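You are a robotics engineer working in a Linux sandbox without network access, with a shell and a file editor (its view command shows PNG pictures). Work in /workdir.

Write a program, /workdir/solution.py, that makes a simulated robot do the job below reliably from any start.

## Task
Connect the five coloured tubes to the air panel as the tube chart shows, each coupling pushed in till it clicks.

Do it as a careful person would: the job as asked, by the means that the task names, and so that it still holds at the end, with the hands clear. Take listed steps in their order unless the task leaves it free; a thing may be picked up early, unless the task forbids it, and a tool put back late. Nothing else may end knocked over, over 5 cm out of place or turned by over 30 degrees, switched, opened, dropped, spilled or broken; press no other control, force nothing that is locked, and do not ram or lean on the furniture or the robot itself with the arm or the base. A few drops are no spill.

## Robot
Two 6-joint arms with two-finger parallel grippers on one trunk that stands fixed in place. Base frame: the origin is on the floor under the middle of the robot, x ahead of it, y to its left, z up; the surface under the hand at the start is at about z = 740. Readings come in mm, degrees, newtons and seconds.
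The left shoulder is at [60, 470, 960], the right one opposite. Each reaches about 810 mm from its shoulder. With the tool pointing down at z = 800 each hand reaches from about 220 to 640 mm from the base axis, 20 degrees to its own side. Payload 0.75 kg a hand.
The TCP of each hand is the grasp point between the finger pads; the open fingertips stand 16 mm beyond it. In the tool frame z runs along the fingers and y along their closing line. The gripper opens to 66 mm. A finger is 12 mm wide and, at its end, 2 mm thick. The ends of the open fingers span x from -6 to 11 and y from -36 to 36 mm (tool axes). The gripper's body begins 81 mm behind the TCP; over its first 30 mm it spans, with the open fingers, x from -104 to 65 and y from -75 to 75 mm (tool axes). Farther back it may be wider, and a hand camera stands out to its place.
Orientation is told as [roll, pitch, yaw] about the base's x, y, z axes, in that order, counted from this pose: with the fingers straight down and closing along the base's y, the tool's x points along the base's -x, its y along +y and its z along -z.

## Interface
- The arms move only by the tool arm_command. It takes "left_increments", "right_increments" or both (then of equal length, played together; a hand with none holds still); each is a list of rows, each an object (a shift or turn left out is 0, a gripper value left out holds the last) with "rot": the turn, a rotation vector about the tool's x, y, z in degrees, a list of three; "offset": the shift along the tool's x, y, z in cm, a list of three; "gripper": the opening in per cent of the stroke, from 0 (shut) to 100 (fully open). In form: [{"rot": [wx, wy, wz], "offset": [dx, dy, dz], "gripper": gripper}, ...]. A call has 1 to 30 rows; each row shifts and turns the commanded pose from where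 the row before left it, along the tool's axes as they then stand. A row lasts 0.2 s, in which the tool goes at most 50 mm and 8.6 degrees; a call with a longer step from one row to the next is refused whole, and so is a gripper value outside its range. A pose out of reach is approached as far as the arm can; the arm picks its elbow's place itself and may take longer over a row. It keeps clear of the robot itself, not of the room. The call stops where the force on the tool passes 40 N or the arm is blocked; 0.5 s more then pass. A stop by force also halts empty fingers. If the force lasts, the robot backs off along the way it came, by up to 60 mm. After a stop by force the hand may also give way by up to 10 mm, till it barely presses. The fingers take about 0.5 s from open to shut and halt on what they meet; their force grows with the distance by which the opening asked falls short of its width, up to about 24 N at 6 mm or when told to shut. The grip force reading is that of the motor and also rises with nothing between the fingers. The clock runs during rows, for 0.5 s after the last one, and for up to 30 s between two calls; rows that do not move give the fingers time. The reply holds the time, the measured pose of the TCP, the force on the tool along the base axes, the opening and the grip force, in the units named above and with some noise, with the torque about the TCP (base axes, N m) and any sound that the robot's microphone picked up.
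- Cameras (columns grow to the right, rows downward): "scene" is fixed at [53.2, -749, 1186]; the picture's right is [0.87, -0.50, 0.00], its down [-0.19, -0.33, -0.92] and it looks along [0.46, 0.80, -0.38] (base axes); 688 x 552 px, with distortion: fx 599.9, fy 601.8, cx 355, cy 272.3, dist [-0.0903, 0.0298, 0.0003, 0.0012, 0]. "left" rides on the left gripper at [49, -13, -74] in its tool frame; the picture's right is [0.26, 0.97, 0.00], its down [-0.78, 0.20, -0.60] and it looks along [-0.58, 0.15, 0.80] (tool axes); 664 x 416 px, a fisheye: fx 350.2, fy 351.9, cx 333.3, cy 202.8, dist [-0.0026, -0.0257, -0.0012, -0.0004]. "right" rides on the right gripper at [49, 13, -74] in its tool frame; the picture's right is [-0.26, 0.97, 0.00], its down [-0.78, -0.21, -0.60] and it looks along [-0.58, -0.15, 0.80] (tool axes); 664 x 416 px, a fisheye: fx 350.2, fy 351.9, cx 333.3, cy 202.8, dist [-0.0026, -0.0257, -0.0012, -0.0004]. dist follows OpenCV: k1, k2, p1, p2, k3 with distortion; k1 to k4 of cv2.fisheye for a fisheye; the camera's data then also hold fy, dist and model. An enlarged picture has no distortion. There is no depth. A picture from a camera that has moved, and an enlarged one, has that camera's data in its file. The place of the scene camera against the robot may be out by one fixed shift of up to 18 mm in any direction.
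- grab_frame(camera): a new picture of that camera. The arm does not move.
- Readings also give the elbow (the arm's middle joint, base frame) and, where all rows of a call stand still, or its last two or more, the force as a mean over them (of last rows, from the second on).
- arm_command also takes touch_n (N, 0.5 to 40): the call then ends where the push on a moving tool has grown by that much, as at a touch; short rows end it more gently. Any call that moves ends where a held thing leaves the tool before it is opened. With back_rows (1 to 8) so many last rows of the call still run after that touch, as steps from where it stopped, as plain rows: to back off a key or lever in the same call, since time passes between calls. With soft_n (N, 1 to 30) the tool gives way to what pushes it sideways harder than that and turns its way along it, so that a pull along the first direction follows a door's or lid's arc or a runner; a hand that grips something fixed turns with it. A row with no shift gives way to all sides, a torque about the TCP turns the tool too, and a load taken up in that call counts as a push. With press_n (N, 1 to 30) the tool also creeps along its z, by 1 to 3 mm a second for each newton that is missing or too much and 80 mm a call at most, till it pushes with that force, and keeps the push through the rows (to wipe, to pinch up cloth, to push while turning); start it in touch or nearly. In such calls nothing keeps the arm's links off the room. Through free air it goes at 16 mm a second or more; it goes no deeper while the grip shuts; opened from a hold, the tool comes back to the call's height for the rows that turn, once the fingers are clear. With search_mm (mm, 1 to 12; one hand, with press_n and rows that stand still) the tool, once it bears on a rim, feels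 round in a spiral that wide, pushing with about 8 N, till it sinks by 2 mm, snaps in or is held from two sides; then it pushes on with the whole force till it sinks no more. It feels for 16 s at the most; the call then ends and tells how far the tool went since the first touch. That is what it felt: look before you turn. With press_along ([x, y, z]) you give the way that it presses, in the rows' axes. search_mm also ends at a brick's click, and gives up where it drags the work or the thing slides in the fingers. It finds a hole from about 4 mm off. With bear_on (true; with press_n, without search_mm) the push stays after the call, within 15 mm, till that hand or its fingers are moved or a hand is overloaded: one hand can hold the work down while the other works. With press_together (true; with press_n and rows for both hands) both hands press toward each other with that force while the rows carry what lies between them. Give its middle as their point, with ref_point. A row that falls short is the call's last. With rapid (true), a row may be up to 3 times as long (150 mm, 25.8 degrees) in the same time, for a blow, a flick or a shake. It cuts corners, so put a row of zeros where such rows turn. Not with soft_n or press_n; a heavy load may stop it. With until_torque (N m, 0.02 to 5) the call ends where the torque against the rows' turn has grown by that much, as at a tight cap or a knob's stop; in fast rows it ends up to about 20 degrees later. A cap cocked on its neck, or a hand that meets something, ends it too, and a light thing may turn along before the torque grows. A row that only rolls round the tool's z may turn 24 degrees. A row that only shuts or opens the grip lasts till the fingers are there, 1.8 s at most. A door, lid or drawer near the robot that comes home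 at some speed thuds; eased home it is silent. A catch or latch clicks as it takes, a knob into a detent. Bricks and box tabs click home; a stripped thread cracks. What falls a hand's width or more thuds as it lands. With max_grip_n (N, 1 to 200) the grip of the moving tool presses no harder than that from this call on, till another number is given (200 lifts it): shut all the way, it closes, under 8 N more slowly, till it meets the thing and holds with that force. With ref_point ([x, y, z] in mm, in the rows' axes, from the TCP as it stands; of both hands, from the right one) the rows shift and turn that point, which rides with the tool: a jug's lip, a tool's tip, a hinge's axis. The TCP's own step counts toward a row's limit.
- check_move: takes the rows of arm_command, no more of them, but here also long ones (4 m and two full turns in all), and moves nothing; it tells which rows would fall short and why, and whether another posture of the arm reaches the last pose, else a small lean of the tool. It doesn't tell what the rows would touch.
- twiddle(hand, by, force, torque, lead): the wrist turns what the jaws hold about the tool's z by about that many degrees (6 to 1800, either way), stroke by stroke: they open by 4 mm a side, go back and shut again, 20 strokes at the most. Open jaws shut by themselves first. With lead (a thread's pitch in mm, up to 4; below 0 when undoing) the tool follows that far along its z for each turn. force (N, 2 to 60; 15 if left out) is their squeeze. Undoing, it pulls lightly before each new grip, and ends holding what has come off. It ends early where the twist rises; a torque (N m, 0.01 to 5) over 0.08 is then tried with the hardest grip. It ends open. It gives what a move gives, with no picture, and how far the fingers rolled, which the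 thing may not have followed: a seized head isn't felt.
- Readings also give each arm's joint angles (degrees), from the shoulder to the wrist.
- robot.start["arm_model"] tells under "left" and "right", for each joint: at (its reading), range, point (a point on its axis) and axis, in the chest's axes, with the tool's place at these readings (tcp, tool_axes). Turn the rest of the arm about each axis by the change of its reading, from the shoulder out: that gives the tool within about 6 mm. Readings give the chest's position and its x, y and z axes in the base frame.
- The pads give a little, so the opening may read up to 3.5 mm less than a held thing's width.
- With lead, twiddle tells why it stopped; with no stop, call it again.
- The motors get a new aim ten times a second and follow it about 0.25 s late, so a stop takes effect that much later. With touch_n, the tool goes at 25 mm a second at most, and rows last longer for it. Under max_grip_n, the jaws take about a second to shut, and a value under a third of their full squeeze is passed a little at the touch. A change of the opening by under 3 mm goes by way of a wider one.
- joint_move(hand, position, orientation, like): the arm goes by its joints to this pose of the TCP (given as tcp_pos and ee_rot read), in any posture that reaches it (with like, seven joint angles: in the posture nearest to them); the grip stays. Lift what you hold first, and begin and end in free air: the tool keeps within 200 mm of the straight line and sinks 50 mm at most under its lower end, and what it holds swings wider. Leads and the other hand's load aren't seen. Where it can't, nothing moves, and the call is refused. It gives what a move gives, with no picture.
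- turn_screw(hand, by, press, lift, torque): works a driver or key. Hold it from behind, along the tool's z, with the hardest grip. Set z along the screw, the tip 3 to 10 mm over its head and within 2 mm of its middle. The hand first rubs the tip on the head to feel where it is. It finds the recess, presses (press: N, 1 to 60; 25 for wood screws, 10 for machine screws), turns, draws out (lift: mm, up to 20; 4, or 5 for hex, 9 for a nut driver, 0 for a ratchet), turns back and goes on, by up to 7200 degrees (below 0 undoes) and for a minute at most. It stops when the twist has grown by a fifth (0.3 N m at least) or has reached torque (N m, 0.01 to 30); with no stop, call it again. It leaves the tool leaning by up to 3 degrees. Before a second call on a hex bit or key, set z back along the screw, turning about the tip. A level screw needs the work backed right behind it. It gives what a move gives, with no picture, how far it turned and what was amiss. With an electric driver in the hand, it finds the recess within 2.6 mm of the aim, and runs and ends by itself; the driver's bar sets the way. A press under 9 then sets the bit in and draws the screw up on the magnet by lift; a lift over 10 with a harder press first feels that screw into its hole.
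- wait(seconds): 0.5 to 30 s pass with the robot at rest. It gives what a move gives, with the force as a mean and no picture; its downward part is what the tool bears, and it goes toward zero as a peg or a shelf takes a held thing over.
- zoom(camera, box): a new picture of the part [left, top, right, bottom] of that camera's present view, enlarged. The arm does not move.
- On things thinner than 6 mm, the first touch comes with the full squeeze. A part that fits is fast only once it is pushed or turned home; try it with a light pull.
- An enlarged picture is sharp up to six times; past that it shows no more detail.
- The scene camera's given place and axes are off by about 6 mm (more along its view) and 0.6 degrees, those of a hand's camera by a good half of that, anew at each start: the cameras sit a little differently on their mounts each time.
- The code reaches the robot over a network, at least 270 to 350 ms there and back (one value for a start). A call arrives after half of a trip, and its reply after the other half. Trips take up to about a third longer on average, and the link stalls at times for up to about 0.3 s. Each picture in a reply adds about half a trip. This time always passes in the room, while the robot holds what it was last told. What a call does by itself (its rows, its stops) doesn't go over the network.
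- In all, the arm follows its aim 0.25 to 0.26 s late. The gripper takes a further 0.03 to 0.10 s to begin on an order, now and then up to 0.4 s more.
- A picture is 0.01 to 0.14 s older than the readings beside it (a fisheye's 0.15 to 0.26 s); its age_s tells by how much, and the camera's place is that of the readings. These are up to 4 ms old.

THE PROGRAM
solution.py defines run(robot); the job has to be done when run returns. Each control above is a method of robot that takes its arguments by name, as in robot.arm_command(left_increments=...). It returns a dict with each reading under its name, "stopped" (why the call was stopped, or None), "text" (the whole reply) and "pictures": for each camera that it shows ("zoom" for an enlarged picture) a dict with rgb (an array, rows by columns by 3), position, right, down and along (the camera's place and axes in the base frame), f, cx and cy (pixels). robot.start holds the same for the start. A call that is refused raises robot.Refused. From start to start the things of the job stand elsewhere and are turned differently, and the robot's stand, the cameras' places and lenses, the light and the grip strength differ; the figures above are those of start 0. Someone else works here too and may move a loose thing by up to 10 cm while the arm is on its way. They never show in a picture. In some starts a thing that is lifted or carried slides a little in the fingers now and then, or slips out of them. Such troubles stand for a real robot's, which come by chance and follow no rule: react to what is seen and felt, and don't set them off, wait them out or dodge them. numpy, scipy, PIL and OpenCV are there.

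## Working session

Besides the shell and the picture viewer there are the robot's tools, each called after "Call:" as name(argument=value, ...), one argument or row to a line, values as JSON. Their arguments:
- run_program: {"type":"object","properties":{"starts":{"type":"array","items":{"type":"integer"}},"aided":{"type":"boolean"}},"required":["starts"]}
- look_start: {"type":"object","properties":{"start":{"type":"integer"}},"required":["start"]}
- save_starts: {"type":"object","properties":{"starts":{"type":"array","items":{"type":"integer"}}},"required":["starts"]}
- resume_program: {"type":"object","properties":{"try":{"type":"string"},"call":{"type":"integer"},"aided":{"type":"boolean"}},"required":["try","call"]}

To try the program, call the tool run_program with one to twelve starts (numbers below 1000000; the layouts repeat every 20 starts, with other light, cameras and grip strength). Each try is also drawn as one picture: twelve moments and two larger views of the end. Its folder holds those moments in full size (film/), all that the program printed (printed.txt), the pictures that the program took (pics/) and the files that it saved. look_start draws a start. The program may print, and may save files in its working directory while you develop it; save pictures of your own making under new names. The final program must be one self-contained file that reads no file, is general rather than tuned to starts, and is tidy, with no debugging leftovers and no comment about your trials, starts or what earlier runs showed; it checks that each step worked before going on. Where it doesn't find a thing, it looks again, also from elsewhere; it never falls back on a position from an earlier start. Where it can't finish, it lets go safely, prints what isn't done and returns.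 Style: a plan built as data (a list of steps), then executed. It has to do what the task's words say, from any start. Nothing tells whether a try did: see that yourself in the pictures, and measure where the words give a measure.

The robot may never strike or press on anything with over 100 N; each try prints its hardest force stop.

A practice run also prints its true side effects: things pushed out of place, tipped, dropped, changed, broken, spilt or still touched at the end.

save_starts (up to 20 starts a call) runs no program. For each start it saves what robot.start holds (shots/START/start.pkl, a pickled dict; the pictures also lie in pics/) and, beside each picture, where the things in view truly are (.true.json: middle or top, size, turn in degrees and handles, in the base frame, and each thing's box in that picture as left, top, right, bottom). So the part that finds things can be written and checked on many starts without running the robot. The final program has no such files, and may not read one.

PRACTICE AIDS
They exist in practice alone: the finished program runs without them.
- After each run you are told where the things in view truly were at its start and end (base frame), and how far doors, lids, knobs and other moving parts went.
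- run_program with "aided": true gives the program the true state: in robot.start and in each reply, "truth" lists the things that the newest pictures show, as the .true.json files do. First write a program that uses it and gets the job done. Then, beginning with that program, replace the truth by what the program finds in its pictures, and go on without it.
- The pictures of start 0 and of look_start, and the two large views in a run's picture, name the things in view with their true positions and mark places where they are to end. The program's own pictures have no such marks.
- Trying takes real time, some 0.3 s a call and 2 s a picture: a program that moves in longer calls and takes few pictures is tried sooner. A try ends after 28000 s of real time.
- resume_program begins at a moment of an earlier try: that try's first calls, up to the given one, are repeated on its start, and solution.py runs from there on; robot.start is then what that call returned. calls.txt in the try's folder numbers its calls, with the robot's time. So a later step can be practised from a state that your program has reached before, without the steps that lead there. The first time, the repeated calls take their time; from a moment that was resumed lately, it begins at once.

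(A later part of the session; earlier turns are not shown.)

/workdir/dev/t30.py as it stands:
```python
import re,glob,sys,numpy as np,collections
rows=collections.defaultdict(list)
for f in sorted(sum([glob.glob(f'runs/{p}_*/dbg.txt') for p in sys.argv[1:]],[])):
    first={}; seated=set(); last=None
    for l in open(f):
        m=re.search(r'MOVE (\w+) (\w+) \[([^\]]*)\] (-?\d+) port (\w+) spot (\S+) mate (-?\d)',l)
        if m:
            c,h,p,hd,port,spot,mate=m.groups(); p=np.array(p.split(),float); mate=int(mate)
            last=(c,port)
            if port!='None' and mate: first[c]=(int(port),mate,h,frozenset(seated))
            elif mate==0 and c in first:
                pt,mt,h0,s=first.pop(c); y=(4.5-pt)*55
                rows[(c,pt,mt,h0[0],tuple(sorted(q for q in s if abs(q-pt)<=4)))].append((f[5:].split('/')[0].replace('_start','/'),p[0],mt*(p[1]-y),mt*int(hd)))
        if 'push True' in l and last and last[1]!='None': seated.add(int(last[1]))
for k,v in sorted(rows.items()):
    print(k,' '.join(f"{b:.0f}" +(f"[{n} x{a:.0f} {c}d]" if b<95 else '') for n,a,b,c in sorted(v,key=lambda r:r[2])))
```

Call:
run_program(
  starts=[55656,89319,44435,141,145,146,147,148,158],
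  aided=true,
)

```text
start 55656: the program ran to its end; ended at 990 s after 608 calls; force stops 0; side effects: none; picture: runs/029_start55656/film.png
truly, at the start (base frame, mm): blue tube middle [293.0, 91.0, 744.0]; blue coupling middle [393.0, 135.0, 748.0], turned -88.0 degrees; blue coupling middle [396.0, 55.0, 748.0], turned -87.0 degrees; yellow tube middle [296.0, -216.0, 749.0]; yellow coupling middle [393.0, -205.0, 750.0], turned 113.0 degrees; yellow coupling middle [390.0, -230.0, 749.0], turned 65.0 degrees; green tube middle [371.0, 291.0, 744.0]; green coupling middle [480.0, 290.0, 748.0], turned -112.0 degrees; green coupling middle [450.0, 216.0, 748.0], turned -112.0 degrees; red tube middle [348.0, -291.0, 744.0]; red coupling middle [455.0, -275.0, 748.0], turned -103.0 degrees; red coupling middle [437.0, -352.0, 748.0], turned -103.0 degrees; black tube middle [315.0, -94.0, 744.0]; black coupling middle [398.0, -28.0, 748.0], turned -73.0 degrees; black coupling middle [421.0, -89.0, 748.0], turned -66.0 degrees; tube chart middle [736.0, 34.0, 903.0], turned -89.0 degrees
truly, at the end (base frame, mm): blue tube middle [387.0, 142.0, 769.0]; blue coupling middle [487.0, 197.0, 780.0], turned -90.0 degrees; blue coupling middle [487.0, 87.0, 780.0], turned -90.0 degrees; yellow tube middle [388.0, 87.0, 777.0]; yellow coupling middle [488.0, 33.0, 780.0], turned 90.0 degrees; yellow coupling middle [488.0, 142.0, 780.0], turned 90.0 degrees; green tube middle [393.0, -104.0, 767.0]; green coupling middle [488.0, -23.0, 780.0], turned -89.0 degrees; green coupling middle [488.0, -187.0, 780.0], turned -92.0 degrees; red tube middle [393.0, -160.0, 770.0]; red coupling middle [488.0, -78.0, 780.0], turned -90.0 degrees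; red coupling middle [488.0, -242.0, 780.0], turned -91.0 degrees; black tube middle [404.0, -216.0, 772.0]; black coupling middle [488.0, -297.0, 780.0], turned -91.0 degrees; black coupling middle [488.0, -133.0, 780.0], turned -88.0 degrees
yellow tube: another tube is in the fingers' way
blue tube: clicked into DRYER IN
blue tube: clicked into AIR OUT
yellow tube: clicked into DRYER OUT
yellow tube: clicked into FILTER IN
green tube: clicked into FILTER OUT
green tube: clicked into METER IN
red tube: clicked into METER OUT
red tube: clicked into MIXER IN
black tube: clicked into COUNTER IN
black tube: clicked into MIXER OUT
All five tubes are connected.

start 89319: the program ran to its end; ended at 842 s after 526 calls; force stops 0; side effects: none; picture: runs/029_start89319/film.png
truly, at the start (base frame, mm): blue tube middle [299.0, 187.0, 744.0]; blue coupling middle [403.0, 221.0, 748.0], turned -93.0 degrees; blue coupling middle [398.0, 141.0, 748.0], turned -93.0 degrees; yellow tube middle [295.0, -173.0, 744.0]; yellow coupling middle [366.0, -105.0, 748.0], turned -67.0 degrees; yellow coupling middle [381.0, -121.0, 748.0], turned -39.0 degrees; green tube middle [346.0, 338.0, 744.0]; green coupling middle [439.0, 394.0, 748.0], turned -81.0 degrees; green coupling middle [452.0, 315.0, 748.0], turned -81.0 degrees; red tube middle [338.0, -280.0, 744.0]; red coupling middle [443.0, -266.0, 748.0], turned -105.0 degrees; red coupling middle [431.0, -338.0, 748.0], turned -101.0 degrees; black tube middle [333.0, -21.0, 744.0]; black coupling middle [425.0, 37.0, 748.0], turned -80.0 degrees; black coupling middle [439.0, -42.0, 748.0], turned -80.0 degrees; tube chart middle [731.0, -78.0, 903.0], turned -89.0 degrees
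truly, at the end (base frame, mm): blue tube middle [389.0, 193.0, 768.0]; blue coupling middle [488.0, 247.0, 780.0], turned -90.0 degrees; blue coupling middle [488.0, 138.0, 780.0], turned -90.0 degrees; yellow tube middle [388.0, 136.0, 769.0]; yellow coupling middle [488.0, 192.0, 780.0], turned -89.0 degrees; yellow coupling middle [488.0, 82.0, 780.0], turned -89.0 degrees; green tube middle [394.0, -56.0, 767.0]; green coupling middle [488.0, 27.0, 780.0], turned -89.0 degrees; green coupling middle [488.0, -138.0, 780.0], turned -90.0 degrees; red tube middle [392.0, -109.0, 769.0]; red coupling middle [488.0, -28.0, 780.0], turned -89.0 degrees; red coupling middle [488.0, -192.0, 780.0], turned -91.0 degrees; black tube middle [404.0, -165.0, 772.0]; black coupling middle [488.0, -247.0, 780.0], turned -93.0 degrees; black coupling middle [488.0, -83.0, 780.0], turned -87.0 degrees
blue tube: clicked into DRYER IN
blue tube: clicked into AIR OUT
yellow tube: clicked into DRYER OUT
yellow tube: clicked into FILTER IN
red tube: clicked into MIXER IN
red tube: clicked into METER OUT
green tube: clicked into FILTER OUT
green tube: clicked into METER IN
black tube: clicked into COUNTER IN
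black tube: clicked into MIXER OUT
All five tubes are connected.

start 44435: the program ran to its end; ended at 827 s after 533 calls; force stops 0; side effects: none; picture: runs/029_start44435/film.png
truly, at the start (base frame, mm): blue tube middle [321.0, 74.0, 744.0]; blue coupling middle [380.0, 166.0, 748.0], turned -55.0 degrees; blue coupling middle [428.0, 99.0, 748.0], turned -55.0 degrees; yellow tube middle [337.0, -211.0, 744.0]; yellow coupling middle [399.0, -122.0, 748.0], turned -56.0 degrees; yellow coupling middle [444.0, -188.0, 748.0], turned -56.0 degrees; green tube middle [278.0, 315.0, 744.0]; green coupling middle [384.0, 340.0, 748.0], turned -98.0 degrees; green coupling middle [372.0, 261.0, 748.0], turned -98.0 degrees; red tube middle [316.0, -327.0, 744.0]; red coupling middle [412.0, -275.0, 748.0], turned -83.0 degrees; red coupling middle [421.0, -354.0, 748.0], turned -83.0 degrees; black tube middle [305.0, -76.0, 749.0]; black coupling middle [400.0, -58.0, 750.0], turned 118.0 degrees; black coupling middle [399.0, -83.0, 749.0], turned 69.0 degrees; tube chart middle [748.0, 44.0, 903.0], turned -81.0 degrees
truly, at the end (base frame, mm): blue tube middle [388.0, 193.0, 770.0]; blue coupling middle [488.0, 247.0, 780.0], turned -90.0 degrees; blue coupling middle [488.0, 137.0, 780.0], turned -90.0 degrees; yellow tube middle [388.0, 138.0, 770.0]; yellow coupling middle [488.0, 192.0, 780.0], turned -90.0 degrees; yellow coupling middle [488.0, 83.0, 780.0], turned -91.0 degrees; green tube middle [393.0, -55.0, 769.0]; green coupling middle [488.0, 27.0, 780.0], turned -89.0 degrees; green coupling middle [488.0, -137.0, 780.0], turned -91.0 degrees; red tube middle [392.0, -109.0, 770.0]; red coupling middle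 [488.0, -28.0, 780.0], turned -89.0 degrees; red coupling middle [487.0, -192.0, 780.0], turned -92.0 degrees; black tube middle [403.0, -166.0, 778.0]; black coupling middle [488.0, -83.0, 780.0], turned 93.0 degrees; black coupling middle [488.0, -247.0, 780.0], turned 88.0 degrees
blue tube: clicked into DRYER IN
blue tube: clicked into AIR OUT
yellow tube: clicked into DRYER OUT
yellow tube: clicked into FILTER IN
red tube: clicked into MIXER IN
red tube: clicked into METER OUT
green tube: clicked into FILTER OUT
green tube: clicked into METER IN
black tube: clicked into COUNTER IN
black tube: clicked into MIXER OUT
All five tubes are connected.

start 141: the program ran to its end; ended at 918 s after 567 calls; force stops 0; side effects: none; picture: runs/029_start141/film.png
truly, at the start (base frame, mm): blue tube middle [329.0, 20.0, 745.0]; blue coupling middle [389.0, 114.0, 748.0], turned -54.0 degrees; blue coupling middle [438.0, 36.0, 748.0], turned -59.0 degrees; yellow tube middle [388.0, -210.0, 744.0]; yellow coupling middle [483.0, -157.0, 748.0], turned -83.0 degrees; yellow coupling middle [494.0, -237.0, 748.0], turned -82.0 degrees; green tube middle [379.0, 133.0, 744.0]; green coupling middle [467.0, 198.0, 748.0], turned -76.0 degrees; green coupling middle [487.0, 120.0, 748.0], turned -75.0 degrees; red tube middle [333.0, -398.0, 744.0]; red coupling middle [402.0, -314.0, 748.0], turned -61.0 degrees; red coupling middle [441.0, -384.0, 748.0], turned -61.0 degrees; black tube middle [383.0, -99.0, 744.0]; black coupling middle [472.0, -37.0, 748.0], turned -77.0 degrees; black coupling middle [490.0, -115.0, 748.0], turned -77.0 degrees
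truly, at the end (base frame, mm): blue tube middle [438.0, 142.0, 771.0]; blue coupling middle [537.0, 198.0, 780.0], turned -90.0 degrees; blue coupling middle [538.0, 87.0, 780.0], turned -90.0 degrees; yellow tube middle [439.0, 87.0, 768.0]; yellow coupling middle [538.0, 142.0, 780.0], turned -89.0 degrees; yellow coupling middle [538.0, 33.0, 780.0], turned -90.0 degrees; green tube middle [443.0, -105.0, 768.0]; green coupling middle [538.0, -23.0, 780.0], turned -89.0 degrees; green coupling middle [538.0, -187.0, 780.0], turned -91.0 degrees; red tube middle [442.0, -160.0, 771.0]; red coupling middle [538.0, -78.0, 780.0], turned -90.0 degrees; red coupling middle [538.0, -242.0, 780.0], turned -91.0 degrees; black tube middle [454.0, -215.0, 772.0]; black coupling middle [538.0, -297.0, 780.0], turned -92.0 degrees; black coupling middle [538.0, -133.0, 780.0], turned -89.0 degrees
yellow tube: clicked into DRYER OUT
yellow tube: clicked into FILTER IN
blue tube: clicked into AIR OUT
blue tube: clicked into DRYER IN
green tube: clicked into METER IN
green tube: clicked into FILTER OUT
red tube: clicked into METER OUT
red tube: clicked into MIXER IN
black tube: clicked into COUNTER IN
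black tube: clicked into MIXER OUT
All five tubes are connected.

start 145: the program ran to its end; ended at 919 s after 546 calls; force stops 0; side effects: none; picture: runs/029_start145/film.png
truly, at the start (base frame, mm): blue tube middle [302.0, 38.0, 744.0]; blue coupling middle [401.0, 83.0, 748.0], turned -87.0 degrees; blue coupling middle [405.0, 3.0, 748.0], turned -87.0 degrees; yellow tube middle [272.0, -226.0, 744.0]; yellow coupling middle [374.0, -188.0, 748.0], turned -91.0 degrees; yellow coupling middle [373.0, -268.0, 748.0], turned -91.0 degrees; green tube middle [282.0, 141.0, 744.0]; green coupling middle [372.0, 203.0, 748.0], turned -77.0 degrees; green coupling middle [389.0, 124.0, 748.0], turned -77.0 degrees; red tube middle [336.0, -445.0, 744.0]; red coupling middle [398.0, -355.0, 748.0], turned -56.0 degrees; red coupling middle [442.0, -422.0, 748.0], turned -56.0 degrees; black tube middle [320.0, -57.0, 744.0]; black coupling middle [428.0, -63.0, 748.0], turned -115.0 degrees; black coupling middle [395.0, -136.0, 748.0], turned -115.0 degrees; tube chart middle [749.0, -146.0, 903.0], turned -90.0 degrees
truly, at the end (base frame, mm): blue tube middle [389.0, 92.0, 769.0]; blue coupling middle [488.0, 148.0, 780.0], turned -90.0 degrees; blue coupling middle [488.0, 37.0, 780.0], turned -90.0 degrees; yellow tube middle [389.0, 37.0, 767.0]; yellow coupling middle [488.0, 92.0, 780.0], turned -90.0 degrees; yellow coupling middle [488.0, -17.0, 780.0], turned -90.0 degrees; green tube middle [394.0, -157.0, 767.0]; green coupling middle [488.0, -73.0, 780.0], turned -89.0 degrees; green coupling middle [488.0, -237.0, 780.0], turned -91.0 degrees; red tube middle [405.0, -205.0, 780.0]; red coupling middle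 [488.0, -292.0, 781.0], turned -92.0 degrees; red coupling middle [488.0, -128.0, 780.0], turned -89.0 degrees; black tube middle [393.0, -266.0, 767.0]; black coupling middle [488.0, -183.0, 780.0], turned -89.0 degrees; black coupling middle [488.0, -347.0, 780.0], turned -91.0 degrees
black tube: clicked into COUNTER IN
black tube: clicked into MIXER OUT
green tube: clicked into METER IN
green tube: clicked into FILTER OUT
red tube: clicked into MIXER IN
red tube: clicked into METER OUT
yellow tube: clicked into FILTER IN
yellow tube: clicked into DRYER OUT
blue tube: clicked into AIR OUT
blue tube: clicked into DRYER IN
All five tubes are connected.

start 146: the program ran to its end; ended at 1002 s after 602 calls; force stops 0; side effects: none; picture: runs/029_start146/film.png
truly, at the start (base frame, mm): blue tube middle [278.0, 107.0, 744.0]; blue coupling middle [377.0, 151.0, 748.0], turned -88.0 degrees; blue coupling middle [382.0, 71.0, 748.0], turned -88.0 degrees; yellow tube middle [372.0, -83.0, 746.0]; yellow coupling middle [476.0, -36.0, 748.0], turned -109.0 degrees; yellow coupling middle [450.0, -111.0, 748.0], turned -110.0 degrees; green tube middle [380.0, 394.0, 744.0]; green coupling middle [488.0, 409.0, 748.0], turned -104.0 degrees; green coupling middle [469.0, 331.0, 748.0], turned -104.0 degrees; red tube middle [284.0, -144.0, 745.0]; red coupling middle [376.0, -87.0, 749.0], turned -80.0 degrees; red coupling middle [391.0, -166.0, 748.0], turned -81.0 degrees; black tube middle [391.0, 164.0, 744.0]; black coupling middle [500.0, 163.0, 748.0], turned -113.0 degrees; black coupling middle [469.0, 89.0, 748.0], turned -113.0 degrees
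truly, at the end (base frame, mm): blue tube middle [438.0, 242.0, 766.0]; blue coupling middle [538.0, 297.0, 780.0], turned -89.0 degrees; blue coupling middle [537.0, 188.0, 780.0], turned -90.0 degrees; yellow tube middle [451.0, 155.0, 770.0]; yellow coupling middle [538.0, 242.0, 780.0], turned -90.0 degrees; yellow coupling middle [538.0, 133.0, 780.0], turned -90.0 degrees; green tube middle [443.0, -5.0, 767.0]; green coupling middle [538.0, 77.0, 780.0], turned -89.0 degrees; green coupling middle [538.0, -87.0, 780.0], turned -91.0 degrees; red tube middle [442.0, -61.0, 770.0]; red coupling middle [537.0, 22.0, 780.0], turned -88.0 degrees; red coupling middle [538.0, -142.0, 780.0], turned -91.0 degrees; black tube middle [455.0, -114.0, 772.0]; black coupling middle [538.0, -197.0, 780.0], turned -93.0 degrees; black coupling middle [538.0, -33.0, 780.0], turned -89.0 degrees
blue tube: clicked into AIR OUT
blue tube: clicked into DRYER IN
yellow tube: clicked into DRYER OUT
yellow tube: clicked into FILTER IN
red tube: clicked into METER OUT
red tube: clicked into MIXER IN
green tube: clicked into FILTER OUT
green tube: clicked into METER IN
black tube: clicked into COUNTER IN
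black tube: clicked into MIXER OUT
All five tubes are connected.

start 147: the program ran to its end; ended at 947 s after 569 calls; force stops 0; side effects: none; picture: runs/029_start147/film.png
truly, at the start (base frame, mm): blue tube middle [376.0, 72.0, 744.0]; blue coupling middle [475.0, 117.0, 748.0], turned -87.0 degrees; blue coupling middle [480.0, 38.0, 748.0], turned -87.0 degrees; yellow tube middle [372.0, -263.0, 744.0]; yellow coupling middle [470.0, -216.0, 748.0], turned -86.0 degrees; yellow coupling middle [476.0, -296.0, 748.0], turned -86.0 degrees; green tube middle [402.0, 225.0, 744.0]; green coupling middle [507.0, 252.0, 748.0], turned -98.0 degrees; green coupling middle [497.0, 173.0, 748.0], turned -98.0 degrees; red tube middle [262.0, -283.0, 744.0]; red coupling middle [366.0, -248.0, 748.0], turned -93.0 degrees; red coupling middle [361.0, -332.0, 748.0], turned -95.0 degrees; black tube middle [388.0, -93.0, 744.0]; black coupling middle [480.0, -35.0, 748.0], turned -80.0 degrees; black coupling middle [495.0, -114.0, 748.0], turned -80.0 degrees
truly, at the end (base frame, mm): blue tube middle [438.0, 92.0, 767.0]; blue coupling middle [537.0, 147.0, 780.0], turned -89.0 degrees; blue coupling middle [538.0, 37.0, 780.0], turned -90.0 degrees; yellow tube middle [438.0, 37.0, 770.0]; yellow coupling middle [538.0, 92.0, 780.0], turned -90.0 degrees; yellow coupling middle [538.0, -18.0, 780.0], turned -90.0 degrees; green tube middle [444.0, -155.0, 763.0]; green coupling middle [538.0, -73.0, 780.0], turned -89.0 degrees; green coupling middle [538.0, -237.0, 780.0], turned -91.0 degrees; red tube middle [453.0, -214.0, 780.0]; red coupling middle [537.0, -292.0, 780.0], turned -92.0 degrees; red coupling middle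 [538.0, -128.0, 780.0], turned -89.0 degrees; black tube middle [444.0, -263.0, 766.0]; black coupling middle [538.0, -183.0, 780.0], turned -89.0 degrees; black coupling middle [538.0, -347.0, 780.0], turned -91.0 degrees
blue tube: clicked into DRYER IN
blue tube: clicked into AIR OUT
yellow tube: clicked into DRYER OUT
yellow tube: clicked into FILTER IN
green tube: clicked into METER IN
green tube: clicked into FILTER OUT
black tube: clicked into MIXER OUT
black tube: clicked into COUNTER IN
red tube: clicked into METER OUT
red tube: clicked into MIXER IN
All five tubes are connected.

start 148: the program ran to its end; ended at 939 s after 582 calls; force stops 1, the hardest at 40 N; side effects: none; picture: runs/029_start148/film.png
truly, at the start (base frame, mm): blue tube middle [302.0, 124.0, 744.0]; blue coupling middle [409.0, 143.0, 748.0], turned -101.0 degrees; blue coupling middle [394.0, 65.0, 748.0], turned -101.0 degrees; yellow tube middle [329.0, -239.0, 744.0]; yellow coupling middle [425.0, -181.0, 748.0], turned -79.0 degrees; yellow coupling middle [432.0, -262.0, 748.0], turned -79.0 degrees; green tube middle [273.0, 291.0, 744.0]; green coupling middle [382.0, 290.0, 748.0], turned -113.0 degrees; green coupling middle [351.0, 216.0, 748.0], turned -113.0 degrees; red tube middle [250.0, -330.0, 744.0]; red coupling middle [342.0, -374.0, 748.0], turned -136.0 degrees; red coupling middle [320.0, -402.0, 748.0], turned -115.0 degrees; black tube middle [341.0, -130.0, 744.0]; black coupling middle [424.0, -59.0, 748.0], turned -71.0 degrees; black coupling middle [450.0, -135.0, 748.0], turned -71.0 degrees; tube chart middle [763.0, -161.0, 903.0], turned -95.0 degrees
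truly, at the end (base frame, mm): blue tube middle [388.0, 143.0, 768.0]; blue coupling middle [488.0, 197.0, 780.0], turned -90.0 degrees; blue coupling middle [488.0, 88.0, 780.0], turned -90.0 degrees; yellow tube middle [389.0, 87.0, 770.0]; yellow coupling middle [488.0, 142.0, 780.0], turned -90.0 degrees; yellow coupling middle [488.0, 32.0, 780.0], turned -90.0 degrees; green tube middle [394.0, -105.0, 765.0]; green coupling middle [488.0, -23.0, 780.0], turned -89.0 degrees; green coupling middle [488.0, -187.0, 780.0], turned -91.0 degrees; red tube middle [403.0, -166.0, 780.0]; red coupling middle [488.0, -242.0, 780.0], turned -91.0 degrees; red coupling middle [487.0, -78.0, 780.0], turned -88.0 degrees; black tube middle [393.0, -213.0, 767.0]; black coupling middle [488.0, -133.0, 780.0], turned -89.0 degrees; black coupling middle [488.0, -297.0, 780.0], turned -91.0 degrees
red tube: the fingers did not close on the right thing
blue tube: clicked into DRYER IN
blue tube: clicked into AIR OUT
yellow tube: clicked into DRYER OUT
yellow tube: clicked into FILTER IN
green tube: clicked into FILTER OUT
green tube: clicked into METER IN
black tube: clicked into MIXER OUT
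black tube: clicked into COUNTER IN
red tube: clicked into METER OUT
red tube: clicked into MIXER IN
All five tubes are connected.

start 158: the program ran to its end; ended at 944 s after 550 calls; force stops 0; side effects: none; picture: runs/029_start158/film.png
truly, at the start (base frame, mm): blue tube middle [366.0, 13.0, 744.0]; blue coupling middle [459.0, 70.0, 748.0], turned -80.0 degrees; blue coupling middle [472.0, -9.0, 748.0], turned -80.0 degrees; yellow tube middle [331.0, -352.0, 745.0]; yellow coupling middle [390.0, -262.0, 748.0], turned -55.0 degrees; yellow coupling middle [437.0, -325.0, 748.0], turned -54.0 degrees; green tube middle [431.0, 191.0, 744.0]; green coupling middle [521.0, 252.0, 748.0], turned -78.0 degrees; green coupling middle [538.0, 173.0, 748.0], turned -78.0 degrees; red tube middle [323.0, -513.0, 744.0]; red coupling middle [394.0, -430.0, 748.0], turned -62.0 degrees; red coupling middle [431.0, -501.0, 748.0], turned -62.0 degrees; black tube middle [391.0, -243.0, 744.0]; black coupling middle [471.0, -169.0, 748.0], turned -69.0 degrees; black coupling middle [499.0, -244.0, 748.0], turned -69.0 degrees
truly, at the end (base frame, mm): blue tube middle [450.0, 43.0, 773.0]; blue coupling middle [538.0, -12.0, 780.0], turned -91.0 degrees; blue coupling middle [538.0, 97.0, 780.0], turned -88.0 degrees; yellow tube middle [439.0, -13.0, 765.0]; yellow coupling middle [538.0, 43.0, 780.0], turned -90.0 degrees; yellow coupling middle [538.0, -67.0, 780.0], turned -90.0 degrees; green tube middle [443.0, -207.0, 767.0]; green coupling middle [538.0, -123.0, 780.0], turned -89.0 degrees; green coupling middle [538.0, -287.0, 780.0], turned -91.0 degrees; red tube middle [455.0, -255.0, 781.0]; red coupling middle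 [538.0, -342.0, 780.0], turned -92.0 degrees; red coupling middle [538.0, -178.0, 780.0], turned -87.0 degrees; black tube middle [444.0, -315.0, 765.0]; black coupling middle [539.0, -233.0, 780.0], turned -89.0 degrees; black coupling middle [538.0, -397.0, 780.0], turned -91.0 degrees
black tube: clicked into MIXER OUT
black tube: clicked into COUNTER IN
green tube: clicked into METER IN
green tube: clicked into FILTER OUT
red tube: clicked into MIXER IN
red tube: clicked into METER OUT
yellow tube: clicked into FILTER IN
yellow tube: clicked into DRYER OUT
blue tube: clicked into DRYER IN
blue tube: clicked into AIR OUT
All five tubes are connected.
```

```bash
cd /workdir; python3 dev/t30.py 029; grep -h "mate 0" runs/029_*/dbg.txt | sed -E 's/.*MOVE (\w+) (\w+) \[ *([-0-9.]+) +[-0-9.]+ +[-0-9.]+ *\] (-?[0-9]+).*/\3,\4/' | tr '\n' ' '; echo; grep -c thud runs/029_*/dbg.txt; grep -E "MOVE yellow|examined" runs/029_start55656/dbg.txt | grep -A1 MOVE | cut -c1-140
```

```text
('black', 6, -1, 'r', ()) 127
('black', 6, -1, 'r', (2, 3, 4, 7)) 129 132
('black', 9, -1, 'r', (5, 7, 8)) 120 122 125 126 127
('black', 9, 1, 'r', ()) 128
('blue', 0, -1, 'l', ()) 118 126 127 129 133
('blue', 0, 1, 'l', (1, 3, 4)) 129
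('blue', 2, 1, 'l', ()) 146
('blue', 2, 1, 'l', (1, 3)) 145
('blue', 2, 1, 'l', (1, 3, 4, 5, 6)) 130
('green', 4, -1, 'l', (0, 1, 2, 3, 5, 8)) 153 155 161
('green', 4, -1, 'r', (0, 1, 2, 3)) 143 144
('green', 7, 1, 'r', (3,)) 140 141
('green', 7, 1, 'r', (6, 9)) 122 139
('red', 5, -1, 'r', (1, 2, 3)) 127 136
('red', 5, 1, 'r', (4, 6, 7, 9)) 123 127
('red', 8, -1, 'r', (4, 6, 7, 9)) 130 145
('red', 8, 1, 'r', ()) 141
('red', 8, 1, 'r', (4, 7)) 143 149
('yellow', 1, -1, 'l', ()) 130
('yellow', 1, -1, 'l', (0, 2)) 113 127 128 130 134 138
('yellow', 3, 1, 'r', (4, 5, 6, 7)) 118 144
-66.4,-31 -92.4,46 -91.7,44 -106.3,49 -64.,-29 -67.8,31 -62.4,28 -61.9,28 -55.7,25 -66.3,31 -97.9,46 -40.9,-31 -90.5,44 -120.2,-59 -62.8,-29 -68.4,-31 -69.3,-32 -93.2,45 -66.1,-31 -94.6,-46 -64.9,-31 -64.7,-31 -93.2,-44 -67.7,-31 -62.9,-30 -63.6,-30 -90.5,43 -67.4,31 -96.3,46 -64.3,30 -71.3,-36 -71.9,-35 -84.4,-41 -119.4,-56 -60.6,-30 -63.,-30 -79.9,-41 -93.6,-44 -74.9,33 -57.,-27 -53.5,-24 -66.1,-30 -64.4,-30 -108.3,-52 -57.9,-25 
runs/029_start141/dbg.txt:0
runs/029_start145/dbg.txt:0
runs/029_start146/dbg.txt:0
runs/029_start147/dbg.txt:0
runs/029_start148/dbg.txt:0
runs/029_start158/dbg.txt:0
runs/029_start44435/dbg.txt:0
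runs/029_start55656/dbg.txt:0
runs/029_start89319/dbg.txt:0
[83] MOVE yellow right [-110.9 -180.     8.3] -18 port None spot 20.00 mate -1
[88]   examined [-108.9 -179.7    9.7] err [ 0.3 -1.5  0.3] 1 pitch 7 head -24 share 0.68 score 0.94
[111] MOVE yellow right [-100.2   96.2    8.6] 48 port None spot -20.00 mate 1
[116]   examined [-100.6   97.7    8.9] err [ 0.  -2.2  0.4] 1 pitch -2 head 48 share 0.79 score 0.96
[126] MOVE yellow right [-99.5  97.7   8.1] 48 port None spot -20.00 mate 1
[149] MOVE yellow right [-136.1   45.3    8. ] 54 port None spot -20.00 mate 1
[154]   examined [-138.    41.6   13.4] err [-0.7 -2.1 -0. ] 1 pitch -1 head 55 share 0.71 score 0.92
--
[257] MOVE yellow left [-95.8  30.    9.7] 5 port 1 spot None mate -1
[262]   examined [-97.3  27.   10.9] err [-1.  -1.9  1.5] 2 pitch 3 head 5 share 0.86 score 1.00
[296] MOVE yellow left [-79.9  54.2   9.1] -41 port 3 spot None mate 0
[300]   examined [-79.5  52.9   7.6] err [ 0.9 -3.1 -0.9] 0 pitch 1 head -41 share 0.76 score 1.00
```

```bash
cd /workdir && ls && ls src dev && wc -l src/* && cat runs/029_start148/dbg.txt | head -150
```

```text
dbg.txt
dev
pics
runs
shots
solution.py
src
start0
v
dev:
base.py
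build.sh
cam.py
coarse.pkl
exp1.py
exp2.py
exp20.py
exp21.py
exp22.py
exp23.py
exp24.py
exp25.py
exp3.py
exp_head.py
final_024.py
hist.py
kin.py
layouts.pkl
mk.sh
off.py
panel.py
pp.py
push1.py
push2.py
rec.py
scenecal.pkl
sheet.py
src_013
src_015
src_017
src_022
src_024
t1.py
t10.py
t11.py
t12.py
t13.py
t14.py
t15.py
t16.py
t17.py
t2.py
t20.py
t21.py
t22.py
t23.py
t24.py
t25.py
t26.py
t27.py
t28.py
t3.py
t30.py
t31.py
t32.py
t4.py
t5.py
t6.py
t7.py
t8.py
t9.py
track.pkl

src:
00_head.py
10_picture.py
20_panel.py
30_coupling.py
40_arm.py
45_plan.py
50_job.py
  173 src/00_head.py
  133 src/10_picture.py
  143 src/20_panel.py
  239 src/30_coupling.py
  300 src/40_arm.py
  276 src/45_plan.py
  515 src/50_job.py
 1779 total
[0] panel 15.62 [485.  -37.5 740. ]
[3] first right (array([-8.9,  6.4,  3.2]), (np.int64(630), np.int64(274)))
[3]    rings [ 0.  0.  0.  0.  0.  0.  0.  1.  1.  1.  1.  1.  1.  1.  1. -1. -1. -1. -1. nan]
[3] INDEX 0 1.00 False
[5] first right (array([-8.6,  6.3,  3.6]), (np.int64(639), np.int64(290)))
[5]    rings [ 0.  0.  0.  0.  0.  0.  1.  1.  1.  1.  1.  1.  1.  1.  1. -1. -1. -1. nan nan]
[5] INDEX 0 2.00 (array([-8.6,  6.3,  3.6]), (np.int64(638), np.int64(290)))
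[8] first left (array([  2.2, -40.4,   6.8]), (np.int64(502), np.int64(228)))
[8]    rings [nan nan -1. -1. -1. -1.  1.  1.  1.  1.  1.  1.  1.  0.  0.  0.  0.  0.  0.  0.]
[8] INDEX 1 1.00 False
[10] first left (array([  2.4, -39.6,   6.7]), (np.int64(552), np.int64(270)))
[10]    rings [nan nan -1. -1. -1. -1.  1.  1.  1.  1.  1.  1.  1.  1.  1.  0.  0.  0.  0.  0.]
[10] INDEX 1 2.00 (array([ 2.6, 15.3,  6.9]), (np.int64(618), np.int64(271)))
[10]    cal [0.]
[10] left [ 2.6 15.3  6.9] (np.int64(618), np.int64(271)) 1
[12]    cal [0.3 0.4]
[12] left [ 0.1 -0.7 -2.7] (np.int64(256), np.int64(91)) 2
[14]    cal [0.5 0.2 0.6]
[14] left [ 0.6 -2.7 -0.4] (np.int64(253), np.int64(89)) 3
[16]    cal [0.6 0.4 0.7 0.8]
[16] left [ 1.4 -1.9  0.3] (np.int64(211), np.int64(115)) 4
[18]    cal [0.7 0.5 1.  0.8 0.4]
[18] left [ 0.8  0.4 -0.3] (np.int64(396), np.int64(191)) 5
[20]    cal [0.7 0.5 1.  0.9 0.4 0.6]
[20] left [ 0.2  0.5 -0.6] (np.int64(363), np.int64(154)) 6
[22]    cal [0.9 0.4 1.  1.  0.4 0.7 1.1]
[22] left [-0.2 -0.3  0.3] (np.int64(393), np.int64(149)) 7
[22] CAL left 7 [ 0.3  0.   0.  -3.   2.5  0.7 -0.  -0.2] [-4.3  1.7 -0.1] [496.1 -43.1 740.1] 0.56
[25] first right (array([ 2.7, -0.5,  2.3]), (np.int64(622), np.int64(262)))
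[25]    rings [ 0.  0.  0.  0.  0.  0.  0.  1.  1.  1.  1.  1.  1.  1.  1. -1. -1. -1. -1. nan]
[25] INDEX 0 1.00 False
[27] first right (array([ 3.4, -1. ,  3.5]), (np.int64(663), np.int64(303)))
[27]    rings [ 0.  0.  0.  0.  0.  0.  1.  1.  1.  1.  1.  1.  1.  1.  1. -1. -1. -1. -1. nan]
[27] INDEX 0 2.00 (array([ 3.4, -1. ,  3.5]), (np.int64(662), np.int64(302)))
[27]    cal [0.9 0.4 1.  1.  0.4 0.7 1.1 0.1]
[27] right [ 3.4 -1.   3.5] (np.int64(662), np.int64(302)) 1
[29]    cal [0.9 0.4 1.  1.  0.4 0.7 1.1 0.5 0.6]
[29] right [-0.1  1.1 -1.4] (np.int64(293), np.int64(109)) 2
[31]    cal [0.9 0.4 1.  1.  0.4 0.7 1.1 0.6 0.5 0.3]
[31] right [-1.6  0.2 -1.1] (np.int64(273), np.int64(98)) 3
[33]    cal [0.9 0.5 1.  1.  0.4 0.7 1.1 0.7 0.5 0.3 0.5]
[33] right [-0.3 -0.1 -0.3] (np.int64(255), np.int64(133)) 4
[35]    cal [0.9 0.4 1.  1.  0.4 0.7 1.1 0.7 0.8 0.6 0.9 0.9]
[35] right [-1.   0.6 -1. ] (np.int64(405), np.int64(213)) 5
[37]    cal [0.9 0.4 1.  1.  0.4 0.7 1.1 0.8 0.6 0.7 1.  0.9 0.5]
[37] right [ 0.1 -0.6  0.3] (np.int64(455), np.int64(196)) 6
[39]    cal [0.9 0.4 1.  1.  0.4 0.7 1.1 0.7 0.7 0.6 1.  0.9 0.6 0.5]
[39] right [-0.2 -0.1 -0.3] (np.int64(498), np.int64(191)) 7
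[39] CAL right 7 [ 0.1 -0.5  0.5  1.   1.8 -0.5  0.   0.1] [-2.9  3.5 -1.1] [491.9 -46.9 739.5] 0.12
[41]     see yellow [ -76. -131.    8.] 11d s0.94 e9; [ -67. -212.    8.] 10d s0.70 e8; [-109. -226.    8.] -166d s0.50 e49
[41]     see red [-158. -324.    7.] -46d s0.93 e8; [-179. -351.    7.] -25d s0.82 e8
[41]     see black [-77. -13.   8.] 21d s0.91 e9; [-52. -86.   8.] 21d s0.79 e10
[41]   room {1: 592.0, -1: 718.0}
[43]     see yellow [ -69. -213.    8.] 11d s0.97 e9
[43]     see red [-180. -352.    7.] -25d s0.96 e8; [-159. -325.    7.] -46d s0.94 e9
[45]     see blue [-106.  114.    7.] -11d s0.93 e8; [-90. 192.   7.] -11d s0.87 e8
[45]     see yellow [ -68. -212.    9.] 11d s0.97 e8; [ -76. -132.    9.] 11d s0.97 e9
[45]     see red [-158. -325.    8.] -47d s0.97 e8; [-180. -351.    8.] -25d s0.97 e8
[45]     see black [-50. -86.   7.] 20d s0.85 e9
[47]     see yellow [ -76. -131.    9.] 11d s0.96 e10; [-225. -211.    8.] -80d s0.51 e165
[47]     see green [-148.  264.    7.] -23d s0.63 e8
[47]     see red [-181. -351.    8.] -25d s0.85 e9
[47]     see black [-77. -10.   7.] 19d s0.84 e9; [-51. -87.   7.] 18d s0.77 e9
[50]     see blue [-105.  116.    6.] -11d s0.96 e8; [-89. 194.   6.] -11d s0.96 e8
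[50]     see yellow [ -68. -210.    9.] 12d s0.80 e9; [ -75. -129.    9.] 12d s0.70 e10
[50]     see green [-147.  267.    7.] -22d s0.89 e8; [-116.  340.    7.] -24d s0.75 e8
[52]     see blue [-90. 194.   7.] -11d s0.97 e9
[52]     see green [-148.  267.    6.] -23d s0.92 e9; [-117.  341.    6.] -22d s0.91 e9
[54]     see blue [-107.  119.    8.] -11d s0.97 e11; [-91. 196.   9.] -10d s0.83 e11
[54]     see green [-149.  268.    7.] -24d s0.95 e10; [-118.  341.    6.] -23d s0.95 e10
[54]     see black [-79.  -4.   8.] 20d s0.78 e14
[54]   room {1: 610.0, -1: 718.0}
[54]     plan 0 11.33 1168
[54] PLAN [] redR@-520> blaR@-300> yelR@40> greL@-80> bluL2< bluL0 yelL1> yelL3 greR4> greR7 blaR6> blaR9 redR8> redR5
[54] MOVE red right [-158.3 -324.7    7.8] -47 port None spot -520.00 mate -1
[57]   room {1: 610.0, -1: 718.0}
[59]     see red [-157. -325.    8.] -46d s0.98 e6; [-180. -351.   10.] -25d s0.98 e8
[61]   examined [-158.1 -324.6    9.3] err [-7.5  2.2  0.7] 1 pitch -1 head -46 share 0.84 score 1.00
[61]   crowd 0.99 of 0 2
[64]   down [-0.6  0.6 -0.5] [-4.6 -0.5  5.3]
[65]    TEXT ['stopped in row 1 (right hand): the force on the tool passed its limit at 40 N (the readings are from after the stop); the commanded pose is now the measured one']
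[65]   width 19.30 squeeze 0.10
[65] SETBACK the fingers did not close on the right thing 
[71]     see red [-180. -351.    8.] -25d s0.97 e8; [-158. -323.    7.] -46d s0.95 e8
[71]     see yellow [ -76. -132.    9.] 10d s0.70 e9
[71]     see black [-77. -12.   8.] 21d s0.94 e9
[73]     see red [-158. -323.    8.] -46d s0.98 e8; [-180. -351.    9.] -25d s0.97 e8
[73]     see yellow [ -68. -212.    9.] 11d s0.98 e8; [ -75. -131.    8.] 11d s0.98 e9
[73]     see black [-76. -11.   8.] 18d s0.58 e8
[73]     see blue [-105.  114.    7.] -11d s0.89 e8; [-90. 192.   7.] -12d s0.85 e8
[75]     see red [-180. -350.    9.] -24d s0.97 e9; [-158. -322.    8.] -46d s0.97 e9
[75]     see yellow [ -76. -130.    9.] 11d s0.98 e10
[75]     see black [-76. -10.   7.] 19d s0.87 e9; [-50. -86.   7.] 19d s0.82 e9
[75]     see blue [-90. 193.   6.] -10d s0.92 e9; [-105.  115.    6.] -10d s0.89 e9
[75]     see green [-148.  265.    6.] -18d s0.89 e8; [-116.  338.    7.] -25d s0.83 e7
[75]     plan 0 11.48 1145
[75] PLAN [] bluL0> bluL2 redR@-520< blaR@-300> yelR@40> yelL1> yelL3 greL@-40> greR4> greR7 blaR6> blaR9 redR8> redR5
[75] MOVE blue left [-90.4 193.5   6.3] -10 port 0 spot None mate -1
[78]     see blue [-92. 195.  10.] -12d s0.96 e11; [-108.  119.   12.] -13d s0.90 e13
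[80]   examined [-88.5 193.    5.8] err [-6.   3.  -2.7] 0 pitch 0 head -11 share 0.80 score 0.98
[80]   crowd 0.00 of 0 0
[83]   down [-0.4 -0.5  0.5] [-2.1  2.5  1.5]
[84]   width 14.60 squeeze 32.10
[91]   held [ 2.9  1.7 12. ] moved [-0.   1.7 -1.7] 1.37 err [-7.7  3.7 -1.5] 1 pitch 1 head 1 share 0.74
[91]   port [-0.1  0.3 -0.5] (np.int64(45), np.int64(32)) cost 0.00
[106]    TEXT ['heard: snap']
[106]   push True 0.4/0(-1.5,0.3) 1.2/1(0.3,-0.9) 2.2/2(0.0,-0.8) 3.1/2(1.0,-0.9) 4.0/4(0.8,-0.9) 4.6/5(0.9,-0.9) 6.2/4(1.2,-0.9) 7.9/7(1.0,-1.0) 8.5/9(0.7,-0.9) 9.1/12(0.9,-0.7) 9.6/13(1.0,-0.7) 12.6/11(1.3,-0.8)
[108]   pull -0.16 -6.40
[114]     see blue [-65. 120.   6.] -31d s0.95 e8
[114] MOVE blue left [-64.9 120.3   6.2] -31 port 2 spot None mate 0
[116]     see blue [-67. 122.  10.] -32d s0.94 e10
[118]   examined [-65.4 119.6   7.4] err [-7.7  2.6 -1.1] 0 pitch 0 head -31 share 0.76 score 0.98
[118]   crowd 0.00 of 0 0
[121]   down [-0. -0. -0.] [-1.9  3.1  1.2]
[122]   width 14.60 squeeze 31.90
[128]   held [ 2.4  1.5 12.7] moved [-0.9  1.5  0.9] 0.29 err [-8.   4.1 -1.2] 1 pitch 0 head 0 share 0.91
[128]   port [-0.5  0.4 -0.1] (np.int64(42), np.int64(33)) cost 0.00
[143]    TEXT ['heard: snap']
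[143]   push True -1.2/-0(-0.2,-0.0) 0.2/-1(-0.1,0.2) 1.8/1(0.1,0.4) 2.5/0(0.3,-0.7) 3.4/1(0.2,-0.7) 4.2/1(0.3,-0.6) 6.6/4(0.7,-0.7) 7.6/4(1.0,-0.8) 8.2/8(0.8,-0.9) 9.1/10(0.7,-0.7) 9.8/13(0.5,-0.8) 13.2/11(1.1,-0.9)
[145]   pull -0.19 -3.61
[151]     see green [-116.  341.    5.] -23d s0.94 e9; [-147.  267.    6.] -23d s0.93 e8
[151]     see black [-76.  -7.   9.] 18d s0.54 e9
[154]     see green [-147.  264.    7.] -24d s0.85 e7
[154]     see black [-76. -10.   7.] 19d s0.89 e8; [-50. -86.   7.] 18d s0.83 e9
[154]     see yellow [ -76. -130.   10.] 11d s0.98 e10; [ -68. -212.    8.] 11d s0.67 e8
[154]     see red [-180. -350.    9.] -24d s0.98 e9; [-158. -323.    8.] -46d s0.96 e8
[156]     see yellow [ -69. -212.    8.] 11d s0.98 e9; [ -76. -131.    9.] 11d s0.97 e9
[156]     see red [-158. -323.    8.] -46d s0.98 e8; [-180. -350.    9.] -25d s0.98 e9
[156]     plan 0 10.40 340
[156] PLAN [] redR@-520< blaR@-300> yelR@40> yelL1> yelL3 greL@-40> greR4> greR7 blaR6> blaR9 redR8> redR5
[156] MOVE red right [-180.2 -349.5    8.9] -24 port None spot -520.00 mate 1
[158]   room {1: 610.0, -1: 718.0}
[160]     see red [-180. -352.    8.] -24d s0.99 e8; [-158. -324.    8.] -45d s0.96 e8
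[162]   examined [-179.6 -352.2    7.1] err [-6.9  2.5 -1.4] 0 pitch 0 head -25 share 0.86 score 1.00
[162]   crowd 19.86 of 2 26
[165]   down [-2.1  2.1 -0.5] [-4.6  0.3  5.8]
[166]   width 14.60 squeeze 32.00
[177]     see red [ -94. -561.    7.] -0d s0.97 e7; [ -99. -455.    7.] 12d s0.77 e8
[177]     see yellow [ -74. -131.    8.] 8d s0.96 e8; [ -68. -212.    9.] 10d s0.89 e8
[177]   room {1: 610.0, -1: 718.0}
[179]     see red [-101. -457.    8.] 7d s0.86 e9; [ -95. -560.    9.] 3d s0.84 e9
[179]     see yellow [ -76. -131.   10.] 9d s0.98 e10
[179]     see black [-76. -10.   7.] 19d s0.88 e9; [-51. -86.   7.] 18d s0.83 e9
[179]     see green [-148.  264.    7.] -23d s0.85 e8
[182]     see black [-80.  -7.   8.] 20d s0.62 e13
[182]     see green [-148.  267.    7.] -23d s0.94 e9; [-117.  341.    5.] -24d s0.92 e9
[182]     plan 0 9.21 111
[182] PLAN [] blaR@-300> yelR@40> yelL1> yelL3 greL@-40> greR4> greR7 blaR6> blaR9 redR8> redR5
[182] MOVE black right [-76.2  -9.7   7.1] 19 port None spot -300.00 mate -1
[185]     see black [-78. -10.   8.] 20d s0.86 e10; [-49. -84.   7.] 19d s0.81 e8
```

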